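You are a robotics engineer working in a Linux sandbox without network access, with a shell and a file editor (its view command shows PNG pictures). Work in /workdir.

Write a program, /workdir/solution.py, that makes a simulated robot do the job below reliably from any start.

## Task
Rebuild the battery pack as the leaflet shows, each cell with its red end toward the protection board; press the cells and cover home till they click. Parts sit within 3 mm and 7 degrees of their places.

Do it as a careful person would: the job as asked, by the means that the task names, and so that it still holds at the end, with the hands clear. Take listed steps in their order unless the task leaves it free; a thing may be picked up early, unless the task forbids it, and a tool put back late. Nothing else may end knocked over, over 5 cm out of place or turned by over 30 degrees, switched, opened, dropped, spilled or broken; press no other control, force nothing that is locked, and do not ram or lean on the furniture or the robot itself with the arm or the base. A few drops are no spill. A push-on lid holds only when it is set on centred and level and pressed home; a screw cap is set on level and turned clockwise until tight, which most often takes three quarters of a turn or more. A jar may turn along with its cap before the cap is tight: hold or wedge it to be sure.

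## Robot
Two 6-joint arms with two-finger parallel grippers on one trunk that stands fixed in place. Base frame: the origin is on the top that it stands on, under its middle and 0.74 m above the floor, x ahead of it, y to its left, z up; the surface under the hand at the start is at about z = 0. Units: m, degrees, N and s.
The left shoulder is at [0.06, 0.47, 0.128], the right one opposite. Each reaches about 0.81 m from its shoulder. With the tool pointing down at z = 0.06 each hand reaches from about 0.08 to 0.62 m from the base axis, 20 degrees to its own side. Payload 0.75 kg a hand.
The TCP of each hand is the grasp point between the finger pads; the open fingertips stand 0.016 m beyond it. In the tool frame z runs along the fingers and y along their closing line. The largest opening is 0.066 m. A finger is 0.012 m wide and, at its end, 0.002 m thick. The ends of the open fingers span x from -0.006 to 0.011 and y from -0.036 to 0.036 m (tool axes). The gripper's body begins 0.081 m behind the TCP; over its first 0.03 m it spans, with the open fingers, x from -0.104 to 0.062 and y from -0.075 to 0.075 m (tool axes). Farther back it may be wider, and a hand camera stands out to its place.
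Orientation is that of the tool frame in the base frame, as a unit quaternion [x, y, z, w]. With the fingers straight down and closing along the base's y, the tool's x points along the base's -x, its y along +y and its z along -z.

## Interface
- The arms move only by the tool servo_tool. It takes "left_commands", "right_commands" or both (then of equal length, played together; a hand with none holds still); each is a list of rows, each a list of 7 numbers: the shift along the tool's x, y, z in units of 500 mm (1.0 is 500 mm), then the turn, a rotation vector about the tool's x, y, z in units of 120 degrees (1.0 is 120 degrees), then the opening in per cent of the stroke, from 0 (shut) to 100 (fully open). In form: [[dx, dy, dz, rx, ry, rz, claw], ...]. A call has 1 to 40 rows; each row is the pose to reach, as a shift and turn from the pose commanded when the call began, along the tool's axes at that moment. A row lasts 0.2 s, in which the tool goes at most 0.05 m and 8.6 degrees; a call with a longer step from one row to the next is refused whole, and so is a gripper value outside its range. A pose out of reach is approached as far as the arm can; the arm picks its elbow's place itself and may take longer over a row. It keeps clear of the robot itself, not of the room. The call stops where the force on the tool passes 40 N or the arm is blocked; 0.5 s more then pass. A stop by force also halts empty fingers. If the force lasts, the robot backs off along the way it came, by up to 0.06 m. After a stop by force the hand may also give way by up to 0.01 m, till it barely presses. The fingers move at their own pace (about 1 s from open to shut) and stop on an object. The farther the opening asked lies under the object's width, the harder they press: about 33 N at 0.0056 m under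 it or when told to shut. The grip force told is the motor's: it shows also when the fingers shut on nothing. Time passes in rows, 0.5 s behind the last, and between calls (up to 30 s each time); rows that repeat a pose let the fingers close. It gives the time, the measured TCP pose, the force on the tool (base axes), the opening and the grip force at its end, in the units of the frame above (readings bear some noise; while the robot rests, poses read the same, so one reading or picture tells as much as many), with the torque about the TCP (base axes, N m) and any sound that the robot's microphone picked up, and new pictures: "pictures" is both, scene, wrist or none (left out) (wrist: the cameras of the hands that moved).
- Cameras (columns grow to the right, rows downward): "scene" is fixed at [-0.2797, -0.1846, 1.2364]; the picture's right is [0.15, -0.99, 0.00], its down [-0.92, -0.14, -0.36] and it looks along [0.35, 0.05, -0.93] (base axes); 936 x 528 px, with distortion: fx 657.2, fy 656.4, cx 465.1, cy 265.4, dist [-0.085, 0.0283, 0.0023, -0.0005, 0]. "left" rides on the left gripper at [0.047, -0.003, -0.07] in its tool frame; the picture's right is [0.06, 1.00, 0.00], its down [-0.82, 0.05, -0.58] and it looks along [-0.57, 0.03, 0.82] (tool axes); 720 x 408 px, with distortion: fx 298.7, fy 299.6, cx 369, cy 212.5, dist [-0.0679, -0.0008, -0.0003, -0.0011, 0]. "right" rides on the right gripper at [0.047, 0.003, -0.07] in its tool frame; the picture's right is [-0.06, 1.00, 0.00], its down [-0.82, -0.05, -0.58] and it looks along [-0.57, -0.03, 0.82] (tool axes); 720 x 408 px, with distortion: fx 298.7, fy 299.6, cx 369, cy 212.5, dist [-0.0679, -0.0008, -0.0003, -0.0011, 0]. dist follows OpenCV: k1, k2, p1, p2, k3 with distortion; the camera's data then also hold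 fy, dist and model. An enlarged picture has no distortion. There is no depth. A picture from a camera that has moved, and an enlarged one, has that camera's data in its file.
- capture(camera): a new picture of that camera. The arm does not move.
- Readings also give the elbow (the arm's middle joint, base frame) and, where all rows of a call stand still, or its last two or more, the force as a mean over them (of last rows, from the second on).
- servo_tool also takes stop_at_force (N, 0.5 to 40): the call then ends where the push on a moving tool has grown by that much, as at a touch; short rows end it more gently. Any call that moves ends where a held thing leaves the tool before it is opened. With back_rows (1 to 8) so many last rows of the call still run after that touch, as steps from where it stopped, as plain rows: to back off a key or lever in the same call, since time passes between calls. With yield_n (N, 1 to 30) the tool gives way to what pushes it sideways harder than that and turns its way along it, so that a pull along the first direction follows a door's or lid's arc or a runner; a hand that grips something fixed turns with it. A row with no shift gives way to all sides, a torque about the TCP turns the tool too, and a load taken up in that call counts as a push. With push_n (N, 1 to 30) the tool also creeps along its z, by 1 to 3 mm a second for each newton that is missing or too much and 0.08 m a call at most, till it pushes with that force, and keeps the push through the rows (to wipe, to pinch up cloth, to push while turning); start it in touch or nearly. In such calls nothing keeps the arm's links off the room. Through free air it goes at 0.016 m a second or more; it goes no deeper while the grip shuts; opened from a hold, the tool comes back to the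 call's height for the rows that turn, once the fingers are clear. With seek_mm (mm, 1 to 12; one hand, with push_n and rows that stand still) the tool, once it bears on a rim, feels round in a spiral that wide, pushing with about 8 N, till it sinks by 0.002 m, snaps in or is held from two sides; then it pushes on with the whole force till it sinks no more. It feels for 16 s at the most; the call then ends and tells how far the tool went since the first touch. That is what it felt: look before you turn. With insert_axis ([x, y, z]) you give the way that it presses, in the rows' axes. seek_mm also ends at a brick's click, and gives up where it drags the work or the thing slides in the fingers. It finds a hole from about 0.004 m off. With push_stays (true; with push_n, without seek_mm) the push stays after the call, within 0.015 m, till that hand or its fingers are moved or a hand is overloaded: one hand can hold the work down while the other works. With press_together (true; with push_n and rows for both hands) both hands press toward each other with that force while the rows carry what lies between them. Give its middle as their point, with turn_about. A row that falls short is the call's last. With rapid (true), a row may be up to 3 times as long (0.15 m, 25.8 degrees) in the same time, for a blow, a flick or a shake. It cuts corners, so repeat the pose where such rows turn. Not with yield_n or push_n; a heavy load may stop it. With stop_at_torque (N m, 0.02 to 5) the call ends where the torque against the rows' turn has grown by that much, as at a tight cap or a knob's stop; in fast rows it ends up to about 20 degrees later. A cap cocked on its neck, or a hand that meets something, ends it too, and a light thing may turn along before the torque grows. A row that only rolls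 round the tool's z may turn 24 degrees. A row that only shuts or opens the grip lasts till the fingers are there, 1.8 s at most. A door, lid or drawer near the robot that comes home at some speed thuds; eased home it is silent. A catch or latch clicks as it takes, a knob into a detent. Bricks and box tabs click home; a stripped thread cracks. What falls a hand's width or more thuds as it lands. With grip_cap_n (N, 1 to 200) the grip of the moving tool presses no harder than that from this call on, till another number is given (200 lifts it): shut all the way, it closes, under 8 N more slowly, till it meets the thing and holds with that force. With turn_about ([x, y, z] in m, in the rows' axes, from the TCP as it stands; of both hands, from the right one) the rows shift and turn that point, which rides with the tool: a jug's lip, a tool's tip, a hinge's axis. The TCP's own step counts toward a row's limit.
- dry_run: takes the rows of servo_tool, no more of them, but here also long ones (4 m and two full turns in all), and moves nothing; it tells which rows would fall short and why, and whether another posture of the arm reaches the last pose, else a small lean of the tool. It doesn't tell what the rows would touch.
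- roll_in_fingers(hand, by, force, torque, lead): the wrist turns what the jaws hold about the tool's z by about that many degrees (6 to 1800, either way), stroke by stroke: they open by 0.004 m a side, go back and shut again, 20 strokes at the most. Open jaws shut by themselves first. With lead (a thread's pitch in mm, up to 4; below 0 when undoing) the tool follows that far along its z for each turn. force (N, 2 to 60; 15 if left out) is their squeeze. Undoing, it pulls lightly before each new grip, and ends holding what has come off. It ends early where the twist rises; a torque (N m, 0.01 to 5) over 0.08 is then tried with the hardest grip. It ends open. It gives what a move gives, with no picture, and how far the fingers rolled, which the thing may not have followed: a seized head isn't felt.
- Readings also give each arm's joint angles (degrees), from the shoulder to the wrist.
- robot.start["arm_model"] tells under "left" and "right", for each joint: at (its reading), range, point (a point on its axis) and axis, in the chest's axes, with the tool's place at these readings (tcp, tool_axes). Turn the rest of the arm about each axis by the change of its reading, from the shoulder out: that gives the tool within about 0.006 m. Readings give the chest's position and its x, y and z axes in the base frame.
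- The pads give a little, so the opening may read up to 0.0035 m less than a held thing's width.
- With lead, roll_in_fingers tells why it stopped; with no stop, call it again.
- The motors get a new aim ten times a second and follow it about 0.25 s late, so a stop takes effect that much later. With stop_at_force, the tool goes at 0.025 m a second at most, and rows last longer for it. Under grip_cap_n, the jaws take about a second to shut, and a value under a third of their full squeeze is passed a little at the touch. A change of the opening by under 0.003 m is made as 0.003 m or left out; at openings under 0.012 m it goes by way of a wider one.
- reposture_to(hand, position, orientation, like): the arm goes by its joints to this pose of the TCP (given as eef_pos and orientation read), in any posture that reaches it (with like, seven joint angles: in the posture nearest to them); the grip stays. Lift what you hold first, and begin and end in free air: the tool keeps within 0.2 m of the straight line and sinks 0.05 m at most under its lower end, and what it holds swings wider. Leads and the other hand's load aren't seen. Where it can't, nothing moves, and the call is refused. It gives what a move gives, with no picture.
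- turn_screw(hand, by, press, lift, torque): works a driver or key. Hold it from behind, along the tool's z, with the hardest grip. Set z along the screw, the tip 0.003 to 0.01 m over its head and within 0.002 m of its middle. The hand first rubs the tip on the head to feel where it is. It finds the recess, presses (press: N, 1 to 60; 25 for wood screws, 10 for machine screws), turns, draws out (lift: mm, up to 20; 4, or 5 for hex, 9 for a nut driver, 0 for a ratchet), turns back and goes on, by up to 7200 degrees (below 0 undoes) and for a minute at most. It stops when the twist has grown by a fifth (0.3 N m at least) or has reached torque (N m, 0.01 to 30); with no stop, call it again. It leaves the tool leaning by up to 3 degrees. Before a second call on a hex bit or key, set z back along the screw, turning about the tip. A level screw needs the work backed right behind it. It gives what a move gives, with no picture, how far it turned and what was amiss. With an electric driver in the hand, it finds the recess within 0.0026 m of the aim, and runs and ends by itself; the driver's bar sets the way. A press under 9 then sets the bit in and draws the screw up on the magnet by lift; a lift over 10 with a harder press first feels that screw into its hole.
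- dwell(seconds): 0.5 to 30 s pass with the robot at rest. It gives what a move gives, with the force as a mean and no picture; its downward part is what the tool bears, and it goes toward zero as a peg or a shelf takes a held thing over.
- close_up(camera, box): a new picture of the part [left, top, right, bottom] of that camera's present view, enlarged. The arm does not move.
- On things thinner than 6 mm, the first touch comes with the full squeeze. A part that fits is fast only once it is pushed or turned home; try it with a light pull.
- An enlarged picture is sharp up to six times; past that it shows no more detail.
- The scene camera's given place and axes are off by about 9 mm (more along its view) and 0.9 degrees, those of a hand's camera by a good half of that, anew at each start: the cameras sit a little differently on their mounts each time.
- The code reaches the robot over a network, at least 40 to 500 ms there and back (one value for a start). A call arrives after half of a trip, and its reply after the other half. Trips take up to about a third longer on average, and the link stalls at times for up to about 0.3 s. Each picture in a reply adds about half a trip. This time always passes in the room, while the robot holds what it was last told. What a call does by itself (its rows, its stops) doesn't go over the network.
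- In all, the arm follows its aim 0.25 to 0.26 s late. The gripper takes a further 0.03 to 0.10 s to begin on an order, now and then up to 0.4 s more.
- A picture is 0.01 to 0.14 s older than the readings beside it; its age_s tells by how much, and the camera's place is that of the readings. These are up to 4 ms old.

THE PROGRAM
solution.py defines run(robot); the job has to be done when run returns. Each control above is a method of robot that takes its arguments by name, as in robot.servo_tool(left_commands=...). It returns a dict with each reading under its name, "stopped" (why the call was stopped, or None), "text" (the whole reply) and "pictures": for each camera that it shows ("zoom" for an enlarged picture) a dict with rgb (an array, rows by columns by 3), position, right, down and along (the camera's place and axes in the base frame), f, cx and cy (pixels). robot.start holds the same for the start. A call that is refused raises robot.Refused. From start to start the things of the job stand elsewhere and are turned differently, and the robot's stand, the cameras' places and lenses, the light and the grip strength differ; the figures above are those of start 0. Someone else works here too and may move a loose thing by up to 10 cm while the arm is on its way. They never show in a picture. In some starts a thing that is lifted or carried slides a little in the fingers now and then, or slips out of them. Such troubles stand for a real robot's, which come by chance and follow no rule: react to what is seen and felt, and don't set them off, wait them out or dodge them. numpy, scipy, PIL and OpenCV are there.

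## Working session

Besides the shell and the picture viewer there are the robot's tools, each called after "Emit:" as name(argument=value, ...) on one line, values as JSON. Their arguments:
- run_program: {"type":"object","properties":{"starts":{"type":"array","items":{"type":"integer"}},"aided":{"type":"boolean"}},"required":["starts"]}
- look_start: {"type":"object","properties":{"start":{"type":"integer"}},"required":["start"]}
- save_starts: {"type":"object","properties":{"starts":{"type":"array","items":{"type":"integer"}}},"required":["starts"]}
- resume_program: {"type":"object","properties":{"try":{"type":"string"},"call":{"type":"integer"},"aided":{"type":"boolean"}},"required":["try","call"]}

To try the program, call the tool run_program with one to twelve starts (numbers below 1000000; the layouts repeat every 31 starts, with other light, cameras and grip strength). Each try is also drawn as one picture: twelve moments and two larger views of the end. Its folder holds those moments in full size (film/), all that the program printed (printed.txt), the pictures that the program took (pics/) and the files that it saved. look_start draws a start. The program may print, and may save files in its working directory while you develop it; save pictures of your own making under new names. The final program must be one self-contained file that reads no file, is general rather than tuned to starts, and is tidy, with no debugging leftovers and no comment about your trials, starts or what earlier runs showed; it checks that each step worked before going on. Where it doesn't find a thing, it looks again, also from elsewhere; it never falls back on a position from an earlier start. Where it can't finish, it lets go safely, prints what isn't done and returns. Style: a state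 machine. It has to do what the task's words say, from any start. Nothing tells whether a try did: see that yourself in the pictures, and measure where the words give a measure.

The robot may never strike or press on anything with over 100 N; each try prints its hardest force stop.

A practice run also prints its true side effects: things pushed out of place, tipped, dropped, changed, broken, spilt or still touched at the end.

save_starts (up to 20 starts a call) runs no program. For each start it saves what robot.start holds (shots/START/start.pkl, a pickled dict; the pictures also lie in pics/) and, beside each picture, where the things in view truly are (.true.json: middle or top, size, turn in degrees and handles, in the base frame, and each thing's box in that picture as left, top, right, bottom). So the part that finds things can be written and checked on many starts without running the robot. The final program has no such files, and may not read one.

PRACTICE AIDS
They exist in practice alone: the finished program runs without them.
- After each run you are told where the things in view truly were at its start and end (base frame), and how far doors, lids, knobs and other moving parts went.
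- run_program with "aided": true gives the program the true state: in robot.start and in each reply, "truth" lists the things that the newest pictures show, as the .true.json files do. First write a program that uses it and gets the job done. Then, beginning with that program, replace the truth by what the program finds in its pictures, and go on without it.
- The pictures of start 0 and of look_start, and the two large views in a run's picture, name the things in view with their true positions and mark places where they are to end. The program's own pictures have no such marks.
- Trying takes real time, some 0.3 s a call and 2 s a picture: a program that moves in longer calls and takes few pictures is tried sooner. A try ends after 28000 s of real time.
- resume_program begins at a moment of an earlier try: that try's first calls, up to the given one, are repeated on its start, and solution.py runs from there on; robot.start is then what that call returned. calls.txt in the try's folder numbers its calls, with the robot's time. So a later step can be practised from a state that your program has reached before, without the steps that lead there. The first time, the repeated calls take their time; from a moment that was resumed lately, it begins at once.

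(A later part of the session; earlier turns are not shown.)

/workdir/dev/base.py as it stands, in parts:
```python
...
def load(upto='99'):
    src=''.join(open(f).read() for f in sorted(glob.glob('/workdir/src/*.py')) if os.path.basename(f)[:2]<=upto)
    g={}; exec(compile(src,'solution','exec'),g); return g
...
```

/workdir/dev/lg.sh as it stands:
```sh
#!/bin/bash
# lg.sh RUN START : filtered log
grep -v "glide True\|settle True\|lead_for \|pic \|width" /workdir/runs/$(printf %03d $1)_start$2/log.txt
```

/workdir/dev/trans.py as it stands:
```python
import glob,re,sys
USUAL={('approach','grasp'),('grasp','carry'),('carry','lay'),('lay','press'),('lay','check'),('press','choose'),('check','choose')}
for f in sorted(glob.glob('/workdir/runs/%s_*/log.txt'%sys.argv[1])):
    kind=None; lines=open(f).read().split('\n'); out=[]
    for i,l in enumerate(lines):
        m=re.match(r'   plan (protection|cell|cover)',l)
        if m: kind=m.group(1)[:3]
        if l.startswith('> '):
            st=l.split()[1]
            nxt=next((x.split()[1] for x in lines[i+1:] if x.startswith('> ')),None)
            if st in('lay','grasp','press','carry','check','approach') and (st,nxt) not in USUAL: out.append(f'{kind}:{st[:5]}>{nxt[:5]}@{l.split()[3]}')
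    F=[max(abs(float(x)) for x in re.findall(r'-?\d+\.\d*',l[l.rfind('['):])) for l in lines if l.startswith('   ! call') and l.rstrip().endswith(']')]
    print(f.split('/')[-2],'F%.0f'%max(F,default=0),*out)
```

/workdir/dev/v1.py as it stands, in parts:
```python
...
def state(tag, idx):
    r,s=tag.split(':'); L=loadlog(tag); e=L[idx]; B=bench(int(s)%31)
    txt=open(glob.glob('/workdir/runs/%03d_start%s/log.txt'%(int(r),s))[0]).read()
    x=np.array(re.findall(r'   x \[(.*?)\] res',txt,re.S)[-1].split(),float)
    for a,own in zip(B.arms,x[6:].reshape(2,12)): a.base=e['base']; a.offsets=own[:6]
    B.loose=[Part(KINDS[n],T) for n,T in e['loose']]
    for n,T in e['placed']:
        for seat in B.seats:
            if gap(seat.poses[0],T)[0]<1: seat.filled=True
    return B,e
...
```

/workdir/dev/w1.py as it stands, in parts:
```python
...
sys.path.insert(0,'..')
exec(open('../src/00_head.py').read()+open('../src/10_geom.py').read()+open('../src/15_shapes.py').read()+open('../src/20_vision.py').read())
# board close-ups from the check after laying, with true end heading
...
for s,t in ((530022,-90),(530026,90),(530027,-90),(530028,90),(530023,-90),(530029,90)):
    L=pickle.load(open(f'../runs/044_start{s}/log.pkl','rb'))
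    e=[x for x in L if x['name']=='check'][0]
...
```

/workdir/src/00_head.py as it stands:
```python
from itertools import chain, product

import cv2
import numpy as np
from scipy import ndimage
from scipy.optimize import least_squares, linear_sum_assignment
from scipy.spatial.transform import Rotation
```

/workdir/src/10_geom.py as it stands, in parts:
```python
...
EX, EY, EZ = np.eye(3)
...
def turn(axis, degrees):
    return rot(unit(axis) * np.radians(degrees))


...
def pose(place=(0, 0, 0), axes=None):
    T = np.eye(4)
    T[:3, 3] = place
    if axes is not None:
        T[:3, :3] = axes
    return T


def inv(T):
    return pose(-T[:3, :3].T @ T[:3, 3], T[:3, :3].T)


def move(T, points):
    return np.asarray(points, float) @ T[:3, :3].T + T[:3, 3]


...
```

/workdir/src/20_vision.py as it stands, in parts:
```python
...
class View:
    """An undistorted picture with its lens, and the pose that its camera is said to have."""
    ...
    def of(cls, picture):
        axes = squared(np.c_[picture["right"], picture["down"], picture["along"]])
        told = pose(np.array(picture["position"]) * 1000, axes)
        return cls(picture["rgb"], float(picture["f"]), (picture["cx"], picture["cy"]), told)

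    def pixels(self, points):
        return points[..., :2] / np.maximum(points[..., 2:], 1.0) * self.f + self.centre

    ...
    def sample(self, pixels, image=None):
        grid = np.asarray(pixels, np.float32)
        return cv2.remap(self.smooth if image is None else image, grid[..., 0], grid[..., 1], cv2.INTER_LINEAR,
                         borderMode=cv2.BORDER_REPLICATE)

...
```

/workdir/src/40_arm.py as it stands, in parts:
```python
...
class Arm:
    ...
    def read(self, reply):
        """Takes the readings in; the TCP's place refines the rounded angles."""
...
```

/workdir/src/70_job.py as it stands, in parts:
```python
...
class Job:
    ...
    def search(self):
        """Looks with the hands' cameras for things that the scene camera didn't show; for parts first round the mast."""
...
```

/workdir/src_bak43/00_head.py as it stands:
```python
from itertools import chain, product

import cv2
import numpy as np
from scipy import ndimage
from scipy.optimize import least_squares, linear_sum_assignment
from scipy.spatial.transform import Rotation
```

View /workdir/dev/a.png

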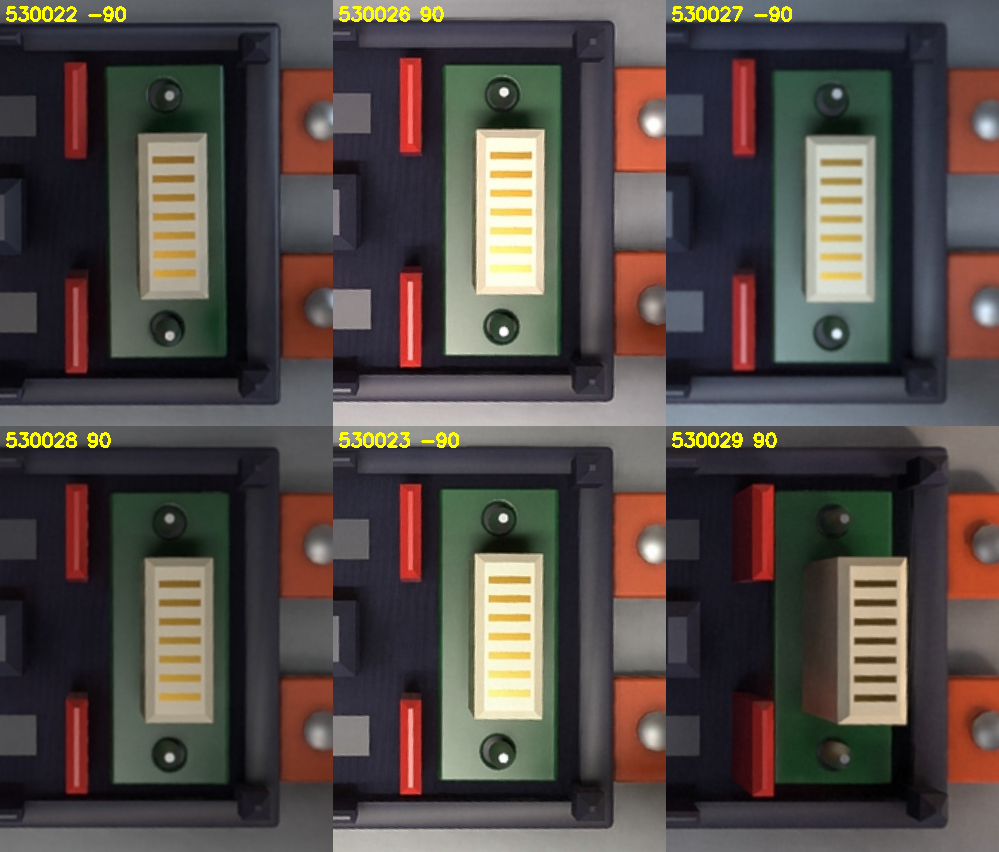

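```bash
cd /workdir/dev; cat > w2.py <<'E'
import pickle,glob,cv2,numpy as np,re,sys
exec(open('../src/00_head.py').read()+open('../src/10_geom.py').read()+open('../src/15_shapes.py').read()+open('../src/20_vision.py').read())
ims={}
for d in sorted(glob.glob('../runs/04[2-4]_start*')):
    s=int(d.split('start')[1])
    if s%31 in ims: continue
    log=open(d+'/log.txt').read()
    m=re.search(r'find_fixture \((\S+) (\S+) (\S+)\|y(\S+)',log)
    if not m: continue
    T=pose((float(m[1]),float(m[2]),0),turn(EZ,float(m[4])))
    L=pickle.load(open(d+'/log.pkl','rb'))
    e=[x for x in L if x['name']=='survey'][0]
    p=dict(e['pic']); p['rgb']=cv2.imdecode(p['rgb'],1); v=View.of(p)
    u,w=np.meshgrid(np.linspace(-211,211,300),np.linspace(1,0,215))
    pts=move(T,np.stack([u,2+149*w,2+261.5*w],-1))
    im=np.ascontiguousarray(v.sample(v.pixels(move(inv(e['scene']),pts)),v.rgb).astype(np.uint8)[...,::-1])
    cv2.putText(im,str(s%31),(255,22),0,0.7,(0,0,255),2); ims[s%31]=im
print(sorted(ims))
l=[ims[k] for k in sorted(ims)]
while len(l)%6: l.append(0*l[0])
cv2.imwrite('a.png',np.vstack([np.hstack(l[i:i+6]) for i in range(0,len(l),6)]))
E
python w2.py
```

```text
[0, 1, 2, 3, 4, 5, 6, 7, 8, 9, 10, 11, 12, 13, 14, 15, 16, 17, 18, 19, 20, 21, 22, 23, 24, 25, 26, 27, 28, 29, 30]
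```

View /workdir/dev/a.png

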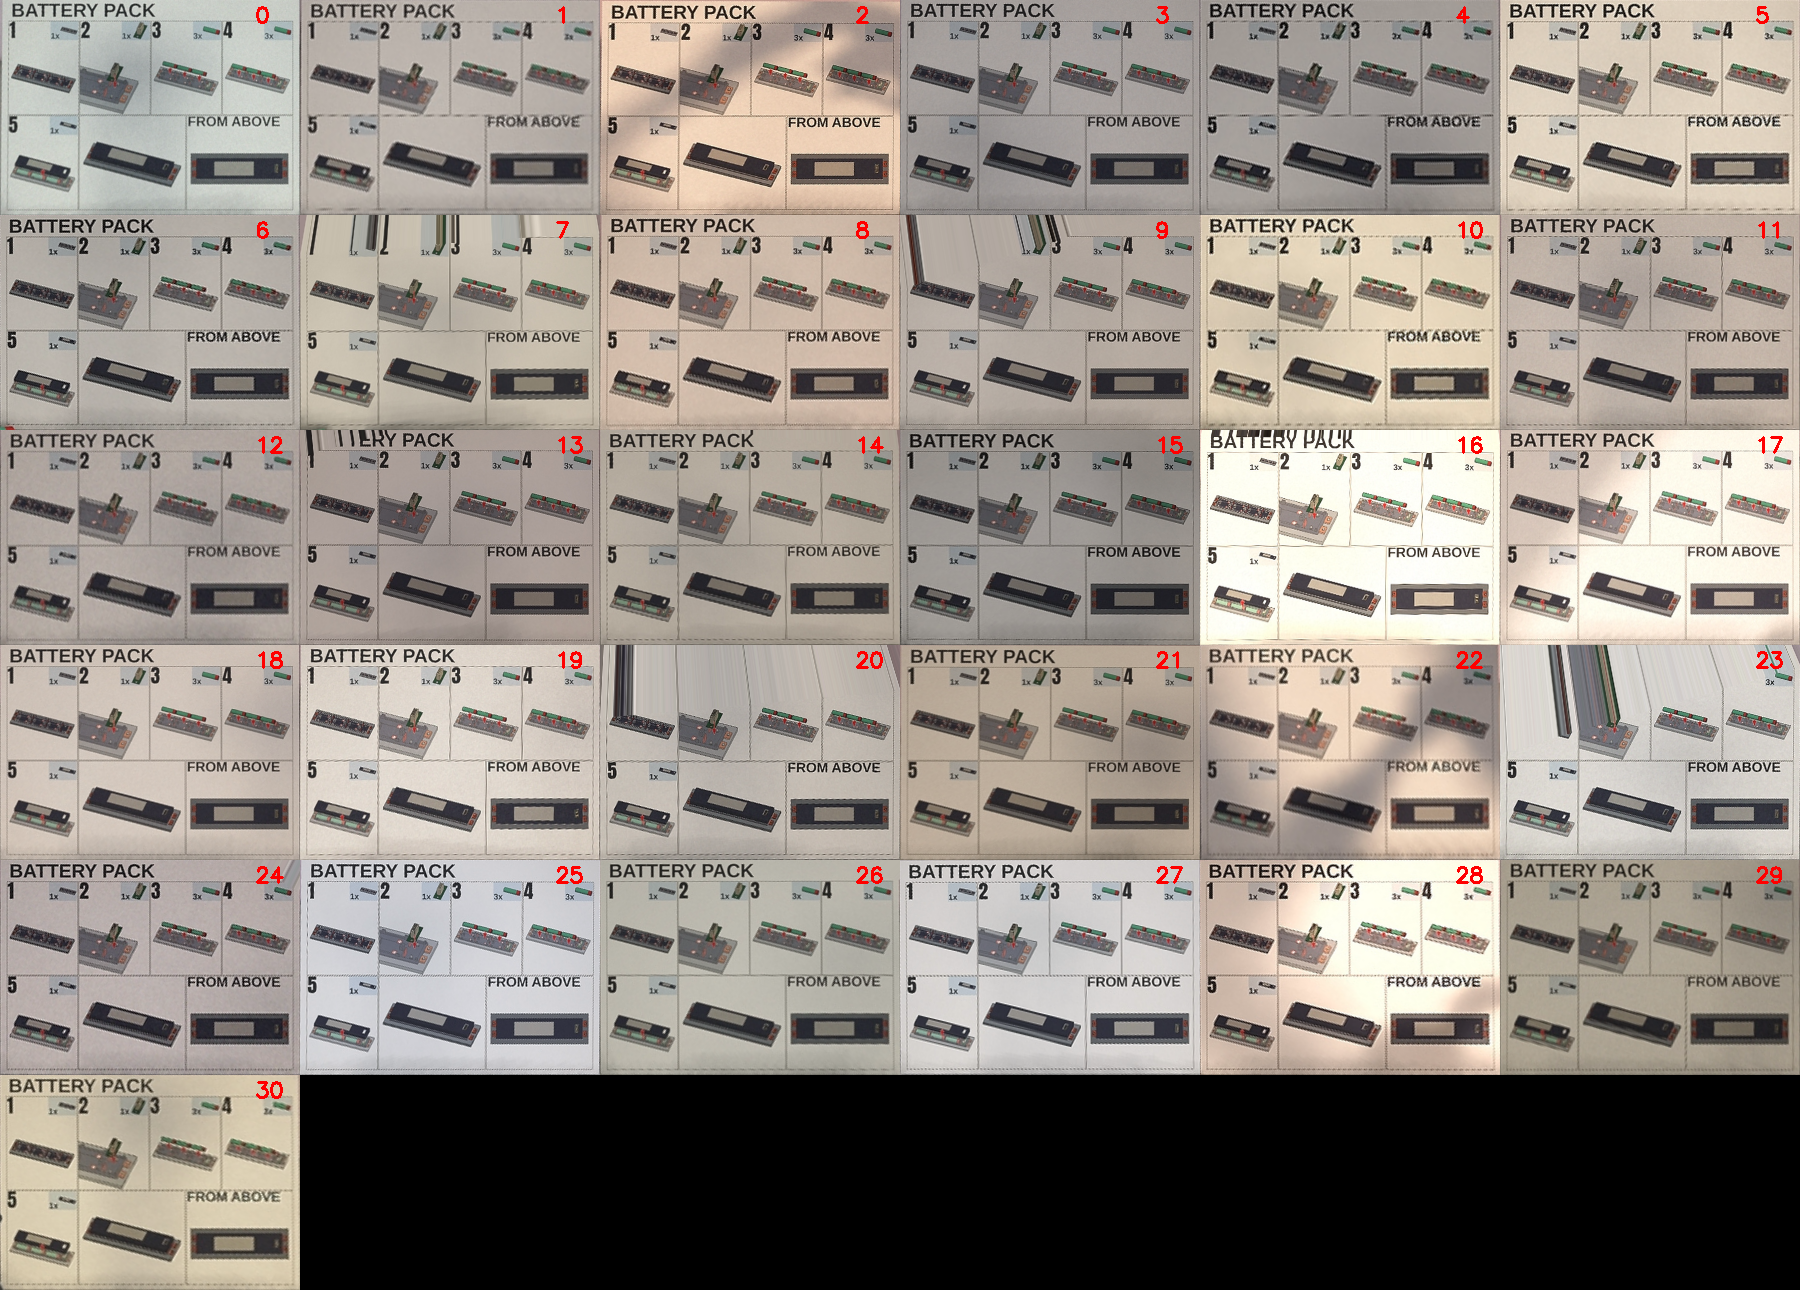

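Emit:
run_program(starts=[530034,530035,530036,530037,530038,530039,530040,530041,530043,530044,530045,530046])

```text
start 530034: the program ran to its end; ended at 676 s after 382 calls; force stops 0; side effects: none; picture: runs/045_start530034/film.png
truly, at the start (base frame, m): green protection board middle [0.165, -0.312, 0.01], turned 80.0 degrees; green cell middle [0.101, 0.062, 0.013], turned 5.0 degrees; green cell middle [0.073, -0.039, 0.009], turned 115.0 degrees; green cell middle [0.043, -0.089, 0.009], turned 59.0 degrees; green cell middle [0.151, -0.224, 0.016], turned -75.0 degrees; green cell middle [0.233, 0.13, 0.015], turned 90.0 degrees; green cell middle [0.308, 0.13, 0.015], turned -90.0 degrees; battery cover middle [0.321, -0.07, 0.014], turned -90.0 degrees; battery shell middle [0.233, -0.05, 0.019], turned -90.0 degrees; beige kit board middle [0.233, -0.05, 0.006], turned -90.0 degrees; battery leaflet middle [0.478, -0.05, 0.133], turned -90.0 degrees; grey tray middle [0.338, 0.325, 0.02], turned -90.0 degrees; yellow cloth middle [0.346, 0.347, 0.023], its own corners [[0.367, 0.235, 0.005], [0.377, 0.349, 0.005], [0.267, 0.422, 0.005], [0.401, 0.314, 0.005]], 21% lying open
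truly, at the end (base frame, m): green protection board middle [0.234, -0.153, 0.028], turned 90.0 degrees; green cell middle [0.248, 0.032, 0.026], turned -90.0 degrees; green cell middle [0.248, -0.037, 0.026], turned -91.0 degrees; battery cover middle [0.233, -0.05, 0.029], turned -90.0 degrees; yellow cloth middle [0.346, 0.347, 0.023], its own corners [[0.367, 0.235, 0.005], [0.377, 0.349, 0.005], [0.267, 0.422, 0.005], [0.401, 0.314, 0.005]], 21% lying open; grey tray middle [0.338, 0.325, 0.02], turned -90.0 degrees
The pack is assembled.
be su ca ca se ch ch ch pr ch pr ch pr ch pr ch pr ch pr ch in ch ch ch ta ba pr ch fi  42 pics 382 calls

start 530035: the program ran to its end; ended at 706 s after 347 calls; force stops 0; side effects: none; picture: runs/045_start530035/film.png
truly, at the start (base frame, m): green protection board middle [0.3, -0.258, 0.01], turned -150.0 degrees; green cell middle [0.201, 0.15, 0.015], turned -90.0 degrees; green cell middle [0.076, 0.03, 0.009], turned -76.0 degrees; green cell middle [0.084, -0.068, 0.009], turned 90.0 degrees; green cell middle [0.172, -0.15, 0.014], turned 157.0 degrees; green cell middle [0.283, 0.18, 0.015], turned 90.0 degrees; green cell middle [0.396, 0.181, 0.014], turned 76.0 degrees; battery cover middle [0.371, -0.02, 0.014], turned -90.0 degrees; battery shell middle [0.283, 0.0, 0.019], turned -90.0 degrees; beige kit board middle [0.283, 0.0, 0.006], turned -90.0 degrees; battery leaflet middle [0.531, -0.063, 0.133], turned -89.0 degrees; grey tray middle [0.388, 0.375, 0.02], turned -90.0 degrees; yellow cloth middle [0.396, 0.396, 0.023], its own corners [[0.417, 0.285, 0.005], [0.427, 0.399, 0.005], [0.317, 0.472, 0.005], [0.451, 0.364, 0.005]], 21% lying open
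truly, at the end (base frame, m): green protection board middle [0.283, -0.103, 0.028], turned -90.0 degrees; green cell middle [0.268, 0.013, 0.026], turned -90.0 degrees; green cell middle [0.298, 0.082, 0.026], turned -90.0 degrees; green cell middle [0.298, 0.013, 0.026], turned -90.0 degrees; battery cover middle [0.283, 0.0, 0.029], turned -90.0 degrees; yellow cloth middle [0.396, 0.396, 0.023], its own corners [[0.417, 0.285, 0.005], [0.427, 0.399, 0.005], [0.317, 0.472, 0.005], [0.451, 0.364, 0.005]], 21% lying open; grey tray middle [0.388, 0.375, 0.02], turned -90.0 degrees
The pack is assembled.
be su ca ca se ch ch ch pr ch pr ch pr ch pr ch pr ch lo ch pr ch in ch ta pr ch fi  35 pics 347 calls

start 530036: the program ran to its end; ended at 590 s after 348 calls; force stops 0; side effects: none; picture: runs/045_start530036/film.png
truly, at the start (base frame, m): green protection board middle [0.049, -0.082, 0.013], turned -81.0 degrees; green cell middle [0.101, 0.25, 0.015], turned -90.0 degrees; green cell middle [0.101, 0.15, 0.015], turned 90.0 degrees; green cell middle [-0.004, 0.095, 0.009], turned 117.0 degrees; green cell middle [0.101, -0.05, 0.015], turned 90.0 degrees; green cell middle [0.183, 0.28, 0.015], turned 90.0 degrees; green cell middle [0.292, 0.289, 0.014], turned -91.0 degrees; battery cover middle [0.271, 0.08, 0.014], turned -90.0 degrees; yellow cloth middle [0.296, 0.496, 0.023], its own corners [[0.317, 0.385, 0.005], [0.327, 0.499, 0.005], [0.217, 0.572, 0.005], [0.351, 0.464, 0.005]], 21% lying open; grey tray middle [0.288, 0.475, 0.02], turned -90.0 degrees; battery leaflet middle [0.432, 0.063, 0.133], turned -88.0 degrees; battery shell middle [0.183, 0.1, 0.019], turned -90.0 degrees; beige kit board middle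 [0.183, 0.1, 0.006], turned -90.0 degrees; netbook leaflet middle [0.489, 0.18, 0.723], turned -90.0 degrees
truly, at the end (base frame, m): green protection board middle [0.183, -0.004, 0.028], turned -90.0 degrees; green cell middle [0.198, 0.182, 0.026], turned -90.0 degrees; green cell middle [0.198, 0.113, 0.026], turned -90.0 degrees; battery cover middle [0.183, 0.1, 0.029], turned -90.0 degrees; yellow cloth middle [0.296, 0.496, 0.023], its own corners [[0.317, 0.385, 0.005], [0.327, 0.499, 0.005], [0.217, 0.572, 0.005], [0.351, 0.464, 0.005]], 21% lying open; grey tray middle [0.288, 0.475, 0.02], turned -90.0 degrees
The pack is assembled.
be su ca ca se ch re su se ch ch ch pr ch pr ch pr ch pr ch pr ch pr ch in ch ta pr ch fi  36 pics 348 calls

start 530037: the program ran to its end; ended at 593 s after 330 calls; force stops 0; side effects: none; picture: runs/045_start530037/film.png
truly, at the start (base frame, m): green protection board middle [0.105, -0.282, 0.013], turned -176.0 degrees; green cell middle [0.048, 0.086, 0.009], turned 85.0 degrees; green cell middle [0.101, 0.0, 0.015], turned 90.0 degrees; green cell middle [0.071, -0.093, 0.014], turned 101.0 degrees; green cell middle [0.088, -0.201, 0.015], turned 61.0 degrees; green cell middle [0.183, 0.13, 0.015], turned 90.0 degrees; green cell middle [0.258, 0.13, 0.015], turned -90.0 degrees; battery cover middle [0.271, -0.07, 0.014], turned -90.0 degrees; battery leaflet middle [0.431, -0.037, 0.133], turned -90.0 degrees; battery shell middle [0.183, -0.05, 0.019], turned -90.0 degrees; beige kit board middle [0.183, -0.05, 0.006], turned -90.0 degrees; grey tray middle [0.288, 0.325, 0.02], turned -90.0 degrees; yellow cloth middle [0.296, 0.347, 0.023], its own corners [[0.317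, 0.235, 0.005], [0.327, 0.349, 0.005], [0.217, 0.422, 0.005], [0.351, 0.314, 0.005]], 21% lying open
truly, at the end (base frame, m): green protection board middle [0.182, -0.154, 0.028], turned -90.0 degrees; green cell middle [0.168, -0.037, 0.026], turned -90.0 degrees; green cell middle [0.198, -0.037, 0.026], turned -90.0 degrees; battery cover middle [0.183, -0.05, 0.029], turned -90.0 degrees; yellow cloth middle [0.296, 0.347, 0.023], its own corners [[0.317, 0.235, 0.005], [0.327, 0.349, 0.005], [0.217, 0.422, 0.005], [0.351, 0.314, 0.005]], 21% lying open; grey tray middle [0.288, 0.325, 0.02], turned -90.0 degrees; lid leaflet middle [0.489, 0.47, 0.723], turned -90.0 degrees
The pack is assembled.
be su ca ca se ch ch ch pr ch pr ch pr ch pr ch pr ch pr ch in ch ch ch ta pr ch fi  35 pics 330 calls

start 530038: the program ran to its end; ended at 647 s after 360 calls; force stops 0; side effects: none; picture: runs/045_start530038/film.png
truly, at the start (base frame, m): green protection board middle [0.252, -0.32, 0.01], turned -17.0 degrees; green cell middle [0.073, 0.076, 0.009], turned 100.0 degrees; green cell middle [0.151, 0.0, 0.015], turned 90.0 degrees; green cell middle [0.118, -0.096, 0.014], turned -117.0 degrees; green cell middle [0.026, -0.185, 0.009], turned 71.0 degrees; green cell middle [0.233, 0.13, 0.015], turned 90.0 degrees; green cell middle [0.308, 0.13, 0.015], turned -90.0 degrees; battery cover middle [0.321, -0.07, 0.014], turned -90.0 degrees; battery shell middle [0.233, -0.05, 0.019], turned -90.0 degrees; beige kit board middle [0.233, -0.05, 0.006], turned -90.0 degrees; battery leaflet middle [0.482, -0.051, 0.133], turned -93.0 degrees; grey tray middle [0.338, 0.325, 0.02], turned -90.0 degrees; yellow cloth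 middle [0.346, 0.346, 0.023], its own corners [[0.367, 0.235, 0.005], [0.377, 0.349, 0.005], [0.267, 0.422, 0.005], [0.401, 0.314, 0.005]], 21% lying open
truly, at the end (base frame, m): green protection board middle [0.234, -0.153, 0.028], turned -90.0 degrees; green cell middle [0.248, -0.106, 0.026], turned -89.0 degrees; green cell middle [0.248, 0.032, 0.026], turned -90.0 degrees; green cell middle [0.248, -0.037, 0.026], turned -90.0 degrees; battery cover middle [0.233, -0.05, 0.029], turned -90.0 degrees; yellow cloth middle [0.346, 0.346, 0.023], its own corners [[0.367, 0.235, 0.005], [0.377, 0.349, 0.005], [0.267, 0.422, 0.005], [0.401, 0.314, 0.005]], 21% lying open; grey tray middle [0.338, 0.325, 0.02], turned -90.0 degrees
The pack is assembled.
be su ca ca se ch ch ch pr ch pr ch pr ch pr ch lo ch pr ch pr ch in ch ch ch ta pr ch fi  36 pics 360 calls

start 530039: the program ran to its end; ended at 616 s after 338 calls; force stops 0; side effects: none; picture: runs/045_start530039/film.png
truly, at the start (base frame, m): green protection board middle [0.249, -0.189, 0.013], turned 32.0 degrees; green cell middle [0.251, 0.165, 0.014], turned 93.0 degrees; green cell middle [0.204, 0.133, 0.009], turned -90.0 degrees; green cell middle [0.237, -0.007, 0.014], turned 56.0 degrees; green cell middle [0.251, -0.1, 0.015], turned 90.0 degrees; green cell middle [0.333, 0.23, 0.015], turned 90.0 degrees; green cell middle [0.425, 0.165, 0.014], turned 170.0 degrees; battery cover middle [0.421, 0.03, 0.014], turned -90.0 degrees; battery shell middle [0.333, 0.05, 0.019], turned -90.0 degrees; beige kit board middle [0.333, 0.05, 0.006], turned -90.0 degrees; battery leaflet middle [0.578, 0.05, 0.133], turned -90.0 degrees; grey tray middle [0.438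, 0.425, 0.02], turned -90.0 degrees; yellow cloth middle [0.446, 0.446, 0.023], its own corners [[0.467, 0.335, 0.005], [0.477, 0.449, 0.005], [0.367, 0.522, 0.005], [0.501, 0.414, 0.005]], 21% lying open
truly, at the end (base frame, m): green protection board middle [0.334, -0.055, 0.028], turned 90.0 degrees; green cell middle [0.348, 0.132, 0.026], turned -90.0 degrees; green cell middle [0.348, -0.006, 0.026], turned -89.0 degrees; green cell middle [0.318, -0.006, 0.026], turned -90.0 degrees; green cell middle [0.348, 0.063, 0.026], turned -90.0 degrees; green cell middle [0.318, 0.132, 0.026], turned -90.0 degrees; battery cover middle [0.333, 0.05, 0.029], turned -90.0 degrees; yellow cloth middle [0.446, 0.446, 0.023], its own corners [[0.467, 0.335, 0.005], [0.477, 0.449, 0.005], [0.367, 0.522, 0.005], [0.501, 0.414, 0.005]], 21% lying open; grey tray middle [0.438, 0.425, 0.02], turned -90.0 degrees
The pack is assembled.
be su ca ca se ch ch ch pr ch pr ch pr ch pr ch pr ch pr ch in ch ta pr ch fi  33 pics 338 calls

start 530040: the program ran to its end; ended at 623 s after 329 calls; force stops 0; side effects: none; picture: runs/045_start530040/film.png
truly, at the start (base frame, m): green protection board middle [0.297, -0.235, 0.01], turned 77.0 degrees; green cell middle [0.17, 0.124, 0.014], turned -123.0 degrees; green cell middle [0.181, -0.034, 0.014], turned 136.0 degrees; green cell middle [0.187, -0.092, 0.014], turned -4.0 degrees; green cell middle [0.201, -0.15, 0.015], turned 90.0 degrees; green cell middle [0.283, 0.18, 0.015], turned 90.0 degrees; green cell middle [0.358, 0.18, 0.015], turned -90.0 degrees; battery cover middle [0.383, -0.081, 0.014], turned -92.0 degrees; battery shell middle [0.283, 0.0, 0.019], turned -90.0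 degrees; battery leaflet middle [0.528, 0.0, 0.133], turned -90.0 degrees; beige kit board middle [0.283, 0.0, 0.006], turned -90.0 degrees; grey tray middle [0.388, 0.375, 0.02], turned -90.0 degrees; yellow cloth middle [0.396, 0.397, 0.023], its own corners [[0.417, 0.285, 0.005], [0.427, 0.399, 0.005], [0.317, 0.472, 0.005], [0.451, 0.364, 0.005]], 21% lying open
truly, at the end (base frame, m): green protection board middle [0.283, -0.104, 0.028], turned 90.0 degrees; green cell middle [0.298, 0.082, 0.026], turned -90.0 degrees; green cell middle [0.298, 0.013, 0.026], turned -90.0 degrees; battery cover middle [0.283, 0.0, 0.029], turned -90.0 degrees; yellow cloth middle [0.396, 0.397, 0.023], its own corners [[0.417, 0.285, 0.005], [0.427, 0.399, 0.005], [0.317, 0.472, 0.005], [0.451, 0.364, 0.005]], 21% lying open; grey tray middle [0.388, 0.375, 0.02], turned -90.0 degrees
The pack is assembled.
be su ca ca se ch ch ch pr ch pr ch pr ch pr ch pr ch pr ch in ch ta pr ch fi  34 pics 329 calls

start 530041: the program ran to its end; ended at 545 s after 331 calls; force stops 0; side effects: none; picture: runs/045_start530041/film.png
truly, at the start (base frame, m): green protection board middle [0.199, -0.338, 0.01], turned 104.0 degrees; green cell middle [0.241, 0.038, 0.014], turned 25.0 degrees; green cell middle [0.225, -0.036, 0.014], turned -54.0 degrees; green cell middle [0.129, -0.151, 0.009], turned -121.0 degrees; green cell middle [0.261, -0.275, 0.017], turned -148.0 degrees; green cell middle [0.312, 0.129, 0.009], turned 180.0 degrees; green cell middle [0.437, 0.069, 0.014], turned -64.0 degrees; battery cover middle [0.421, -0.12, 0.014], turned -90.0 degrees; battery shell middle [0.333, -0.1, 0.019], turned -90.0 degrees; beige kit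 board middle [0.333, -0.1, 0.006], turned -90.0 degrees; battery leaflet middle [0.578, -0.1, 0.133], turned -90.0 degrees; grey tray middle [0.438, 0.275, 0.02], turned -90.0 degrees; yellow cloth middle [0.446, 0.296, 0.023], its own corners [[0.467, 0.185, 0.005], [0.477, 0.299, 0.005], [0.367, 0.372, 0.005], [0.501, 0.264, 0.005]], 21% lying open
truly, at the end (base frame, m): green protection board middle [0.333, -0.204, 0.028], turned 90.0 degrees; green cell middle [0.318, -0.156, 0.026], turned -89.0 degrees; green cell middle [0.348, -0.156, 0.026], turned -90.0 degrees; green cell middle [0.348, -0.087, 0.026], turned -90.0 degrees; green cell middle [0.318, -0.018, 0.026], turned -90.0 degrees; green cell middle [0.348, -0.018, 0.026], turned -91.0 degrees; battery cover middle [0.333, -0.1, 0.029], turned -90.0 degrees; yellow cloth middle [0.446, 0.296, 0.023], its own corners [[0.467, 0.185, 0.005], [0.477, 0.299, 0.005], [0.367, 0.372, 0.005], [0.501, 0.264, 0.005]], 21% lying open; grey tray middle [0.438, 0.275, 0.02], turned -90.0 degrees
The pack is assembled.
be su ca ca se ch ch ch pr ch pr ch pr ch pr ch pr ch pr ch in ch ch pr ch ta pr ch fi  35 pics 331 calls

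start 530043: the program ran to its end; ended at 704 s after 366 calls; force stops 0; side effects: none; picture: runs/045_start530043/film.png
truly, at the start (base frame, m): green protection board middle [0.235, -0.303, 0.01], turned 136.0 degrees; green cell middle [0.151, 0.1, 0.015], turned -90.0 degrees; green cell middle [0.151, 0.0, 0.015], turned 90.0 degrees; green cell middle [0.117, -0.086, 0.014], turned -80.0 degrees; green cell middle [0.135, -0.186, 0.014], turned -25.0 degrees; green cell middle [0.233, 0.13, 0.015], turned 90.0 degrees; green cell middle [0.326, 0.132, 0.014], turned -141.0 degrees; battery cover middle [0.321, -0.07, 0.014], turned -90.0 degrees; battery shell middle [0.233, -0.05, 0.019], turned -90.0 degrees; beige kit board middle [0.233, -0.05, 0.006], turned -90.0 degrees; battery leaflet middle [0.479, -0.055, 0.133], turned -87.0 degrees; grey tray middle [0.338, 0.325, 0.02], turned -90.0 degrees; yellow cloth middle [0.346, 0.347, 0.023], its own corners [[0.367, 0.235, 0.005], [0.377, 0.349, 0.005], [0.267, 0.422, 0.005], [0.401, 0.314, 0.005]], 21% lying open
truly, at the end (base frame, m): green protection board middle [0.234, -0.154, 0.028], turned 90.0 degrees; green cell middle [0.218, -0.037, 0.026], turned -90.0 degrees; green cell middle [0.248, 0.032, 0.026], turned -90.0 degrees; green cell middle [0.248, -0.037, 0.026], turned -91.0 degrees; battery cover middle [0.233, -0.05, 0.029], turned -90.0 degrees; yellow cloth middle [0.346, 0.347, 0.023], its own corners [[0.367, 0.235, 0.005], [0.377, 0.349, 0.005], [0.267, 0.422, 0.005], [0.401, 0.314, 0.005]], 21% lying open; grey tray middle [0.338, 0.325, 0.02], turned -90.0 degrees
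The pack is assembled.
be su ca ca se ch ch ch pr ch pr ch pr ch pr ch re su se ch pr ch ch ch pr ch in ch ta pr ch fi  36 pics 366 calls

start 530044: the program ran to its end; ended at 667 s after 336 calls; force stops 0; side effects: none; picture: runs/045_start530044/film.png
truly, at the start (base frame, m): green protection board middle [0.176, -0.279, 0.014], turned 34.0 degrees; green cell middle [0.075, 0.089, 0.014], turned -91.0 degrees; green cell middle [0.101, 0.0, 0.015], turned 90.0 degrees; green cell middle [0.084, -0.109, 0.014], turned -155.0 degrees; green cell middle [0.101, -0.2, 0.015], turned 90.0 degrees; green cell middle [0.199, 0.13, 0.014], turned -176.0 degrees; green cell middle [0.314, 0.15, 0.009], turned -82.0 degrees; battery cover middle [0.271, -0.07, 0.014], turned -90.0 degrees; yellow cloth middle [0.296, 0.346, 0.023], its own corners [[0.317, 0.235, 0.005], [0.327, 0.349, 0.005], [0.217, 0.422, 0.005], [0.351, 0.314, 0.005]], 21% lying open; grey tray middle [0.288, 0.325, 0.02], turned -90.0 degrees; lid leaflet middle [0.489, 0.47, 0.723], turned -90.0 degrees; battery leaflet middle [0.427, -0.075, 0.133], turned -89.0 degrees
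truly, at the end (base frame, m): green protection board middle [0.184, -0.154, 0.028], turned 89.0 degrees; green cell middle [0.198, -0.037, 0.026], turned -89.0 degrees; battery cover middle [0.183, -0.05, 0.029], turned -90.0 degrees; yellow cloth middle [0.296, 0.346, 0.023], its own corners [[0.317, 0.235, 0.005], [0.327, 0.349, 0.005], [0.217, 0.422, 0.005], [0.351, 0.314, 0.005]], 21% lying open; grey tray middle [0.288, 0.325, 0.02], turned -90.0 degrees
The pack is assembled.
be su ca ca se ch ba ch ch pr ch pr ch pr ch pr ch pr ch pr ch in ch ta pr ch fi  34 pics 336 calls

start 530045: the program ran to its end; ended at 558 s after 296 calls; force stops 0; side effects: none; picture: runs/045_start530045/film.png
truly, at the start (base frame, m): green protection board middle [0.285, -0.326, 0.01], turned 91.0 degrees; green cell middle [0.201, 0.1, 0.015], turned -90.0 degrees; green cell middle [0.153, 0.017, 0.009], turned -89.0 degrees; green cell middle [0.18, -0.109, 0.014], turned 85.0 degrees; green cell middle [0.226, -0.202, 0.014], turned 156.0 degrees; green cell middle [0.265, 0.144, 0.014], turned 113.0 degrees; green cell middle [0.415, 0.155, 0.009], turned 103.0 degrees; battery cover middle [0.383, -0.049, 0.014], turned -93.0 degrees; battery shell middle [0.283, -0.05, 0.019], turned -90.0 degrees; beige kit board middle [0.283, -0.05, 0.006], turned -90.0 degrees; battery leaflet middle [0.528, -0.05, 0.133], turned -90.0 degrees; grey tray middle [0.388, 0.325, 0.02], turned -90.0 degrees; yellow cloth middle [0.396, 0.347, 0.023], its own corners [[0.417, 0.235, 0.005], [0.427, 0.349, 0.005], [0.317, 0.422, 0.005], [0.451, 0.314, 0.005]], 21% lying open
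truly, at the end (base frame, m): green protection board middle [0.284, -0.153, 0.028], turned 90.0 degrees; green cell middle [0.298, 0.032, 0.026], turned -90.0 degrees; green cell middle [0.298, -0.037, 0.026], turned -90.0 degrees; green cell middle [0.298, -0.106, 0.026], turned -90.0 degrees; green cell middle [0.268, 0.032, 0.026], turned -90.0 degrees; green cell middle [0.268, -0.037, 0.026], turned -90.0 degrees; battery cover middle [0.283, -0.05, 0.029], turned -90.0 degrees; yellow cloth middle [0.396, 0.348, 0.023], its own corners [[0.417, 0.236, 0.005], [0.427, 0.351, 0.005], [0.317, 0.423, 0.005], [0.451, 0.315, 0.005]], 21% lying open; grey tray middle [0.388, 0.326, 0.02], turned -90.0 degrees
The pack is assembled.
be su ca ca se ch ch ch pr ch pr ch pr ch pr ch pr ch pr ch in ch ta pr ch fi  33 pics 296 calls

start 530046: the program ran to its end; ended at 593 s after 325 calls; force stops 0; side effects: none; picture: runs/045_start530046/film.png
truly, at the start (base frame, m): green protection board middle [0.213, -0.281, 0.013], turned 31.0 degrees; green cell middle [0.151, 0.1, 0.015], turned -90.0 degrees; green cell middle [0.117, 0.021, 0.014], turned -48.0 degrees; green cell middle [0.149, -0.161, 0.014], turned 21.0 degrees; green cell middle [0.115, -0.223, 0.014], turned 136.0 degrees; green cell middle [0.233, 0.13, 0.015], turned 90.0 degrees; green cell middle [0.316, 0.132, 0.014], turned -147.0 degrees; battery cover middle [0.321, -0.07, 0.014], turned -90.0 degrees; battery shell middle [0.233, -0.05, 0.019], turned -90.0 degrees; beige kit board middle [0.233, -0.05, 0.006], turned -90.0 degrees; battery leaflet middle [0.48, -0.063, 0.133], turned -92.0 degrees; grey tray middle [0.338, 0.325, 0.02], turned -90.0 degrees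; yellow cloth middle [0.346, 0.347, 0.023], its own corners [[0.367, 0.235, 0.005], [0.377, 0.349, 0.005], [0.267, 0.422, 0.005], [0.401, 0.314, 0.005]], 21% lying open
truly, at the end (base frame, m): green protection board middle [0.233, -0.153, 0.028], turned 90.0 degrees; green cell middle [0.218, -0.037, 0.026], turned -90.0 degrees; green cell middle [0.248, -0.106, 0.026], turned -90.0 degrees; green cell middle [0.248, -0.037, 0.026], turned -90.0 degrees; green cell middle [0.248, 0.032, 0.026], turned -90.0 degrees; battery cover middle [0.233, -0.05, 0.029], turned -90.0 degrees; yellow cloth middle [0.346, 0.347, 0.023], its own corners [[0.367, 0.235, 0.005], [0.377, 0.349, 0.005], [0.267, 0.422, 0.005], [0.401, 0.314, 0.005]], 21% lying open; grey tray middle [0.338, 0.325, 0.02], turned -90.0 degrees
The pack is assembled.
be su ca ca se ch ch ch pr ch pr ch pr ch pr ch pr ch pr ch in ch ta pr ch fi  33 pics 325 calls
```

```bash
cd /workdir/dev; python trans.py 045; echo; ./lg.sh 45 530041 | awk '/^> inspect/{f=1} f' | awk '/^> take_aim/{exit} {print}' | cut -c1-220; echo ======; ./lg.sh 45 530043 | awk '/^> recover/{f=1} f' | awk '/^> inspect/{exit} {print}' | cut -c1-220
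```

```text
045_start530034 F28 cov:lay>back_@344
045_start530035 F24 cel:appro>look_@248
045_start530036 F26 pro:carry>recov@52
045_start530037 F25
045_start530038 F24 cel:appro>look_@210
045_start530039 F29
045_start530040 F24
045_start530041 F26 cov:check>press@277
045_start530043 F29 cel:carry>recov@232 cel:grasp>choos@276 cel:appro>choos@286
045_start530044 F23 pro:lay>back_@56
045_start530045 F26
045_start530046 F22

> inspect call 266
   fit_shell [ 0.1  0.3 -0.   0.1  0.1  0.1] 0.91/753(e0.75/173)
   find_seated True protection board (104.2 0.4 18.3|y-90.0 p0.0 r0.2) 0.81/175(e0.66/67)
   find_seated True cell 1 of the far row (56.0 14.9 27.0|y0.4 p0.2 r0.0) 0.91/162(e0.61/36)
   find_seated False cell 2 of the far row (-13.0 15.0 26.0|y0.0 p-0.0 r0.0) 0.00/0(e0.00/0)
   fit_shell [ 0.3 -0.3  0.1  0.1  0.1  0. ] 0.88/852(e0.71/192)
   find_seated False cell 2 of the far row (-14.0 14.9 27.7|y-0.0 p-0.0 r-0.1) 0.78/156(e0.45/47)
   find_seated True cell 3 of the far row (-82.0 15.1 26.1|y-1.1 p-0.0 r0.0) 0.85/123(e0.66/35)
   find_seated True cell 1 of the near row (55.6 -14.7 26.3|y0.2 p0.2 r0.0) 0.70/109(e0.64/44)
   find_seated False cell 2 of the near row (-13.6 -14.8 27.0|y-0.0 p-0.0 r0.1) 0.76/156(e0.42/48)
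   fit_shell [ 0.3 -0.4  0.1  0.1  0.2  0.1] 0.88/850(e0.73/213)
   find_seated True cell 2 of the near row (-14.6 -15.1 28.3|y0.3 p0.2 r-0.1) 0.87/153(e0.72/47)
   find_seated True cell 3 of the near row (-82.0 -15.0 27.4|y-0.2 p-0.1 r-0.1) 0.93/148(e0.79/52)
> choose call 277
   plan cover right 0.00 (19.6 88.8 4.7|y-0.1 p-0.0 r0.0) (19.6 88.8 10.7|t0) try 1 twist 0
> check call 277
   fit_shell [ 0.5 -0.4  0.2  0.7 -0.2  0.1] 0.93/905(e0.78/147)
   find_seated False cell 2 of the far row (-14.7 15.1 28.9|y0.1 p-0.1 r-0.0) 0.87/331(e0.80/100)
   refine_part (-14.8 15.1 29.1|y0.1 p-0.1 r-0.0) 0.87/220(e0.80/66)
> press call 280
> choose call 288
   plan cover right 0.00 (19.6 88.8 4.7|y-0.1 p-0.0 r0.0) (19.6 88.8 10.7|t0) try 2 twist 0
======
> recover call 234
      grip True 25.00 25.00 (69.2 -73.2 72.3|t5)
> survey call 236
   find_shell (-0.1 -0.1 0.5|y0.0 p-0.1 r0.1) 0.87/1051(e0.91/348) 0.41/1083(e0.05/371) 0.37/1019(e0.06/339)
   loose ce(35.4 -116.3 14.1|y9.7 p-0.0 r0.0) ce(292.4 -234.7 9.1|y55.6 p-0.0 r0.0) co(20.0 89.0 4.7|y-0.0 p0.1 r-0.1)
> search call 238
   loose ce(35.4 -116.3 14.1|y9.7 p-0.0 r0.0) ce(292.4 -234.7 9.1|y55.6 p-0.0 r0.0) co(20.0 89.0 4.7|y-0.0 p0.1 r-0.1)
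> choose call 238
   plan cell 1 of the near row right 1.50 (35.4 -116.3 14.1|y9.7 p-0.0 r0.0) (35.6 -117.5 8.2|t12) try 1 twist 0
> approach call 238
   refine_part (36.6 -116.7 14.1|y10.5 p1.6 r-0.0) 0.93/235(e0.89/73)
   plan right 1.73 (36.9 -117.9 8.2|t12)
> grasp call 242
      settle False [ 0.4 -1.1  0. ] 0.58
      grip True 0 17.00 (37.3 -117.5 8.3|t12)
> carry call 253
   refine_held (2.1 0.0 12.2|y-179.3 p1.1 r-0.0) 0.78/167(e0.80/75)
   fit_shell [ 0.3  0.   0.5 -0.1 -0.   0.2] 0.88/495(e0.35/72)
   fit_shell [ 1.3  0.   0.5 -0.1  0.   0.2] 0.87/396(e0.44/55)
   fit_shell [ 3.4  0.   0.5 -0.2  0.2  0.1] 0.78/411(e0.16/67)
> lay call 256
      grip True 25.00 25.10 (57.7 -15.0 25.3|t1)
> press call 263
   ! call 270 right None ['heard: snap'] [-1.9  2.5  9. ]
   ! call 271 right None [] [-0.6 -1.5 22.8]
> choose call 273
   plan cell 3 of the near row right 14.05 (292.4 -234.7 9.1|y55.6 p-0.0 r0.0) (288.4 -242.3 7.4|t34) try 2 twist 0
> approach call 273
   refine_part (293.0 -233.9 9.6|y56.8 p0.7 r-0.0) 0.95/221(e1.00/63)
   plan right 13.85 (289.3 -241.7 8.0|t39)
> grasp call 276
   ! call 277 right None ["right hand out of reach, approached as far as the arm can: row 2 (row 2: the arm would meet the robot's body; short by 0.009 m and 3.0 degrees)"] [0.7 1.1 2.3]
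      glide False (276.8 -221.8 40.2|t34) [-8.5 13.5 14.9] [0.7 1.1 2.3]
   ! call 278 right None ["right hand out of reach, approached as far as the arm can: row 1 (row 1: the arm would meet the robot's body; short by 0.013 m and 4.0 degrees)"] [1.2 0.5 2.1]
   ! call 279 right None ["right hand out of reach, approached as far as the arm can: row 1 (row 1: the arm would meet the robot's body; short by 0.013 m and 4.0 degrees)"] [1.2 0.5 2.7]
   ! call 280 right None ["right hand out of reach, approached as far as the arm can: row 1 (row 1: the arm would meet the robot's body; short by 0.013 m and 4.0 degrees)"] [1.4 0.3 2.8]
   ! call 281 right None ["right hand out of reach, approached as far as the arm can: row 1 (row 1: the arm would meet the robot's body; short by 0.012 m and 3.0 degrees)"] [1.4 0.3 2.5]
   ! call 282 right None ["right hand out of reach, approached as far as the arm can: row 1 (row 1: the arm would meet the robot's body; short by 0.009 m and 3.0 degrees)"] [-0.3 -2.2  0.9]
   ! call 283 right None ["right hand out of reach, approached as far as the arm can: row 1 (row 1: the arm would meet the robot's body; short by 0.01 m and 3.0 degrees)"] [ 0.3 -0.7  0.5]
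      settle False [-2.6  5.4  5.7] 2.47
   ! call 284 right None ["right hand out of reach, approached as far as the arm can: row 1 (row 1: the arm would meet the robot's body; short by 0.007 m and 1.0 degrees)"] [ 1.1 -1.1  0.6]
      glide False (282.8 -229.9 31.1|t37) [-6.4 11.7 23.1] [ 1.1 -1.1  0.6]
      grip True 32.20 32.20 (282.6 -230.4 31.1|t37)
> choose call 286
   plan cell 3 of the near row right 44.56 (293.0 -233.9 9.6|y56.8 p0.7 r0.0) (307.1 -214.8 8.4|t42) try 3 twist 0
> approach call 286
   ! call 289 right None ["right hand out of reach, approached as far as the arm can: row 14 (row 14: the arm would meet the robot's body; short by 0.004 m and 4.0 degrees)"] [-1.9  1.5  1.6]
   plan right 44.56 (307.1 -214.8 8.4|t42)
> choose call 289
   plan cell 3 of the near row right 59.70 (293.0 -233.9 9.6|y56.8 p0.7 r0.0) (297.4 -227.2 9.7|t48) try 4 twist 0
> approach call 289
   refine_part (292.9 -234.2 9.1|y57.0 p0.4 r0.0) 0.97/258(e0.99/74)
   plan right 67.27 (297.2 -227.5 9.2|t48)
> grasp call 293
      settle False [-2.4  1.5  2.1] 0.41
      grip True 0 17.00 (296.1 -227.2 9.9|t49)
> carry call 299
   refine_held (11.0 0.0 18.3|y179.5 p-7.6 r0.1) 0.97/186(e1.00/72)
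   fit_shell [ 0.7 -0.1  0.3 -0.2  0.1 -0.2] 0.90/426(e0.75/113)
> lay call 302
      settle False [-0.2  0.8 -0.6] 0.16
      grip True 25.00 25.10 (-73.6 -14.9 32.3|t8)
> press call 312
   ! call 318 right None ['heard: snap'] [-1.7 -5.6 13.4]
> choose call 321
   plan cover right 0.00 (20.0 89.0 4.7|y-0.0 p0.1 r-0.1) (20.0 89.1 10.7|t0) try 1 twist 0
```

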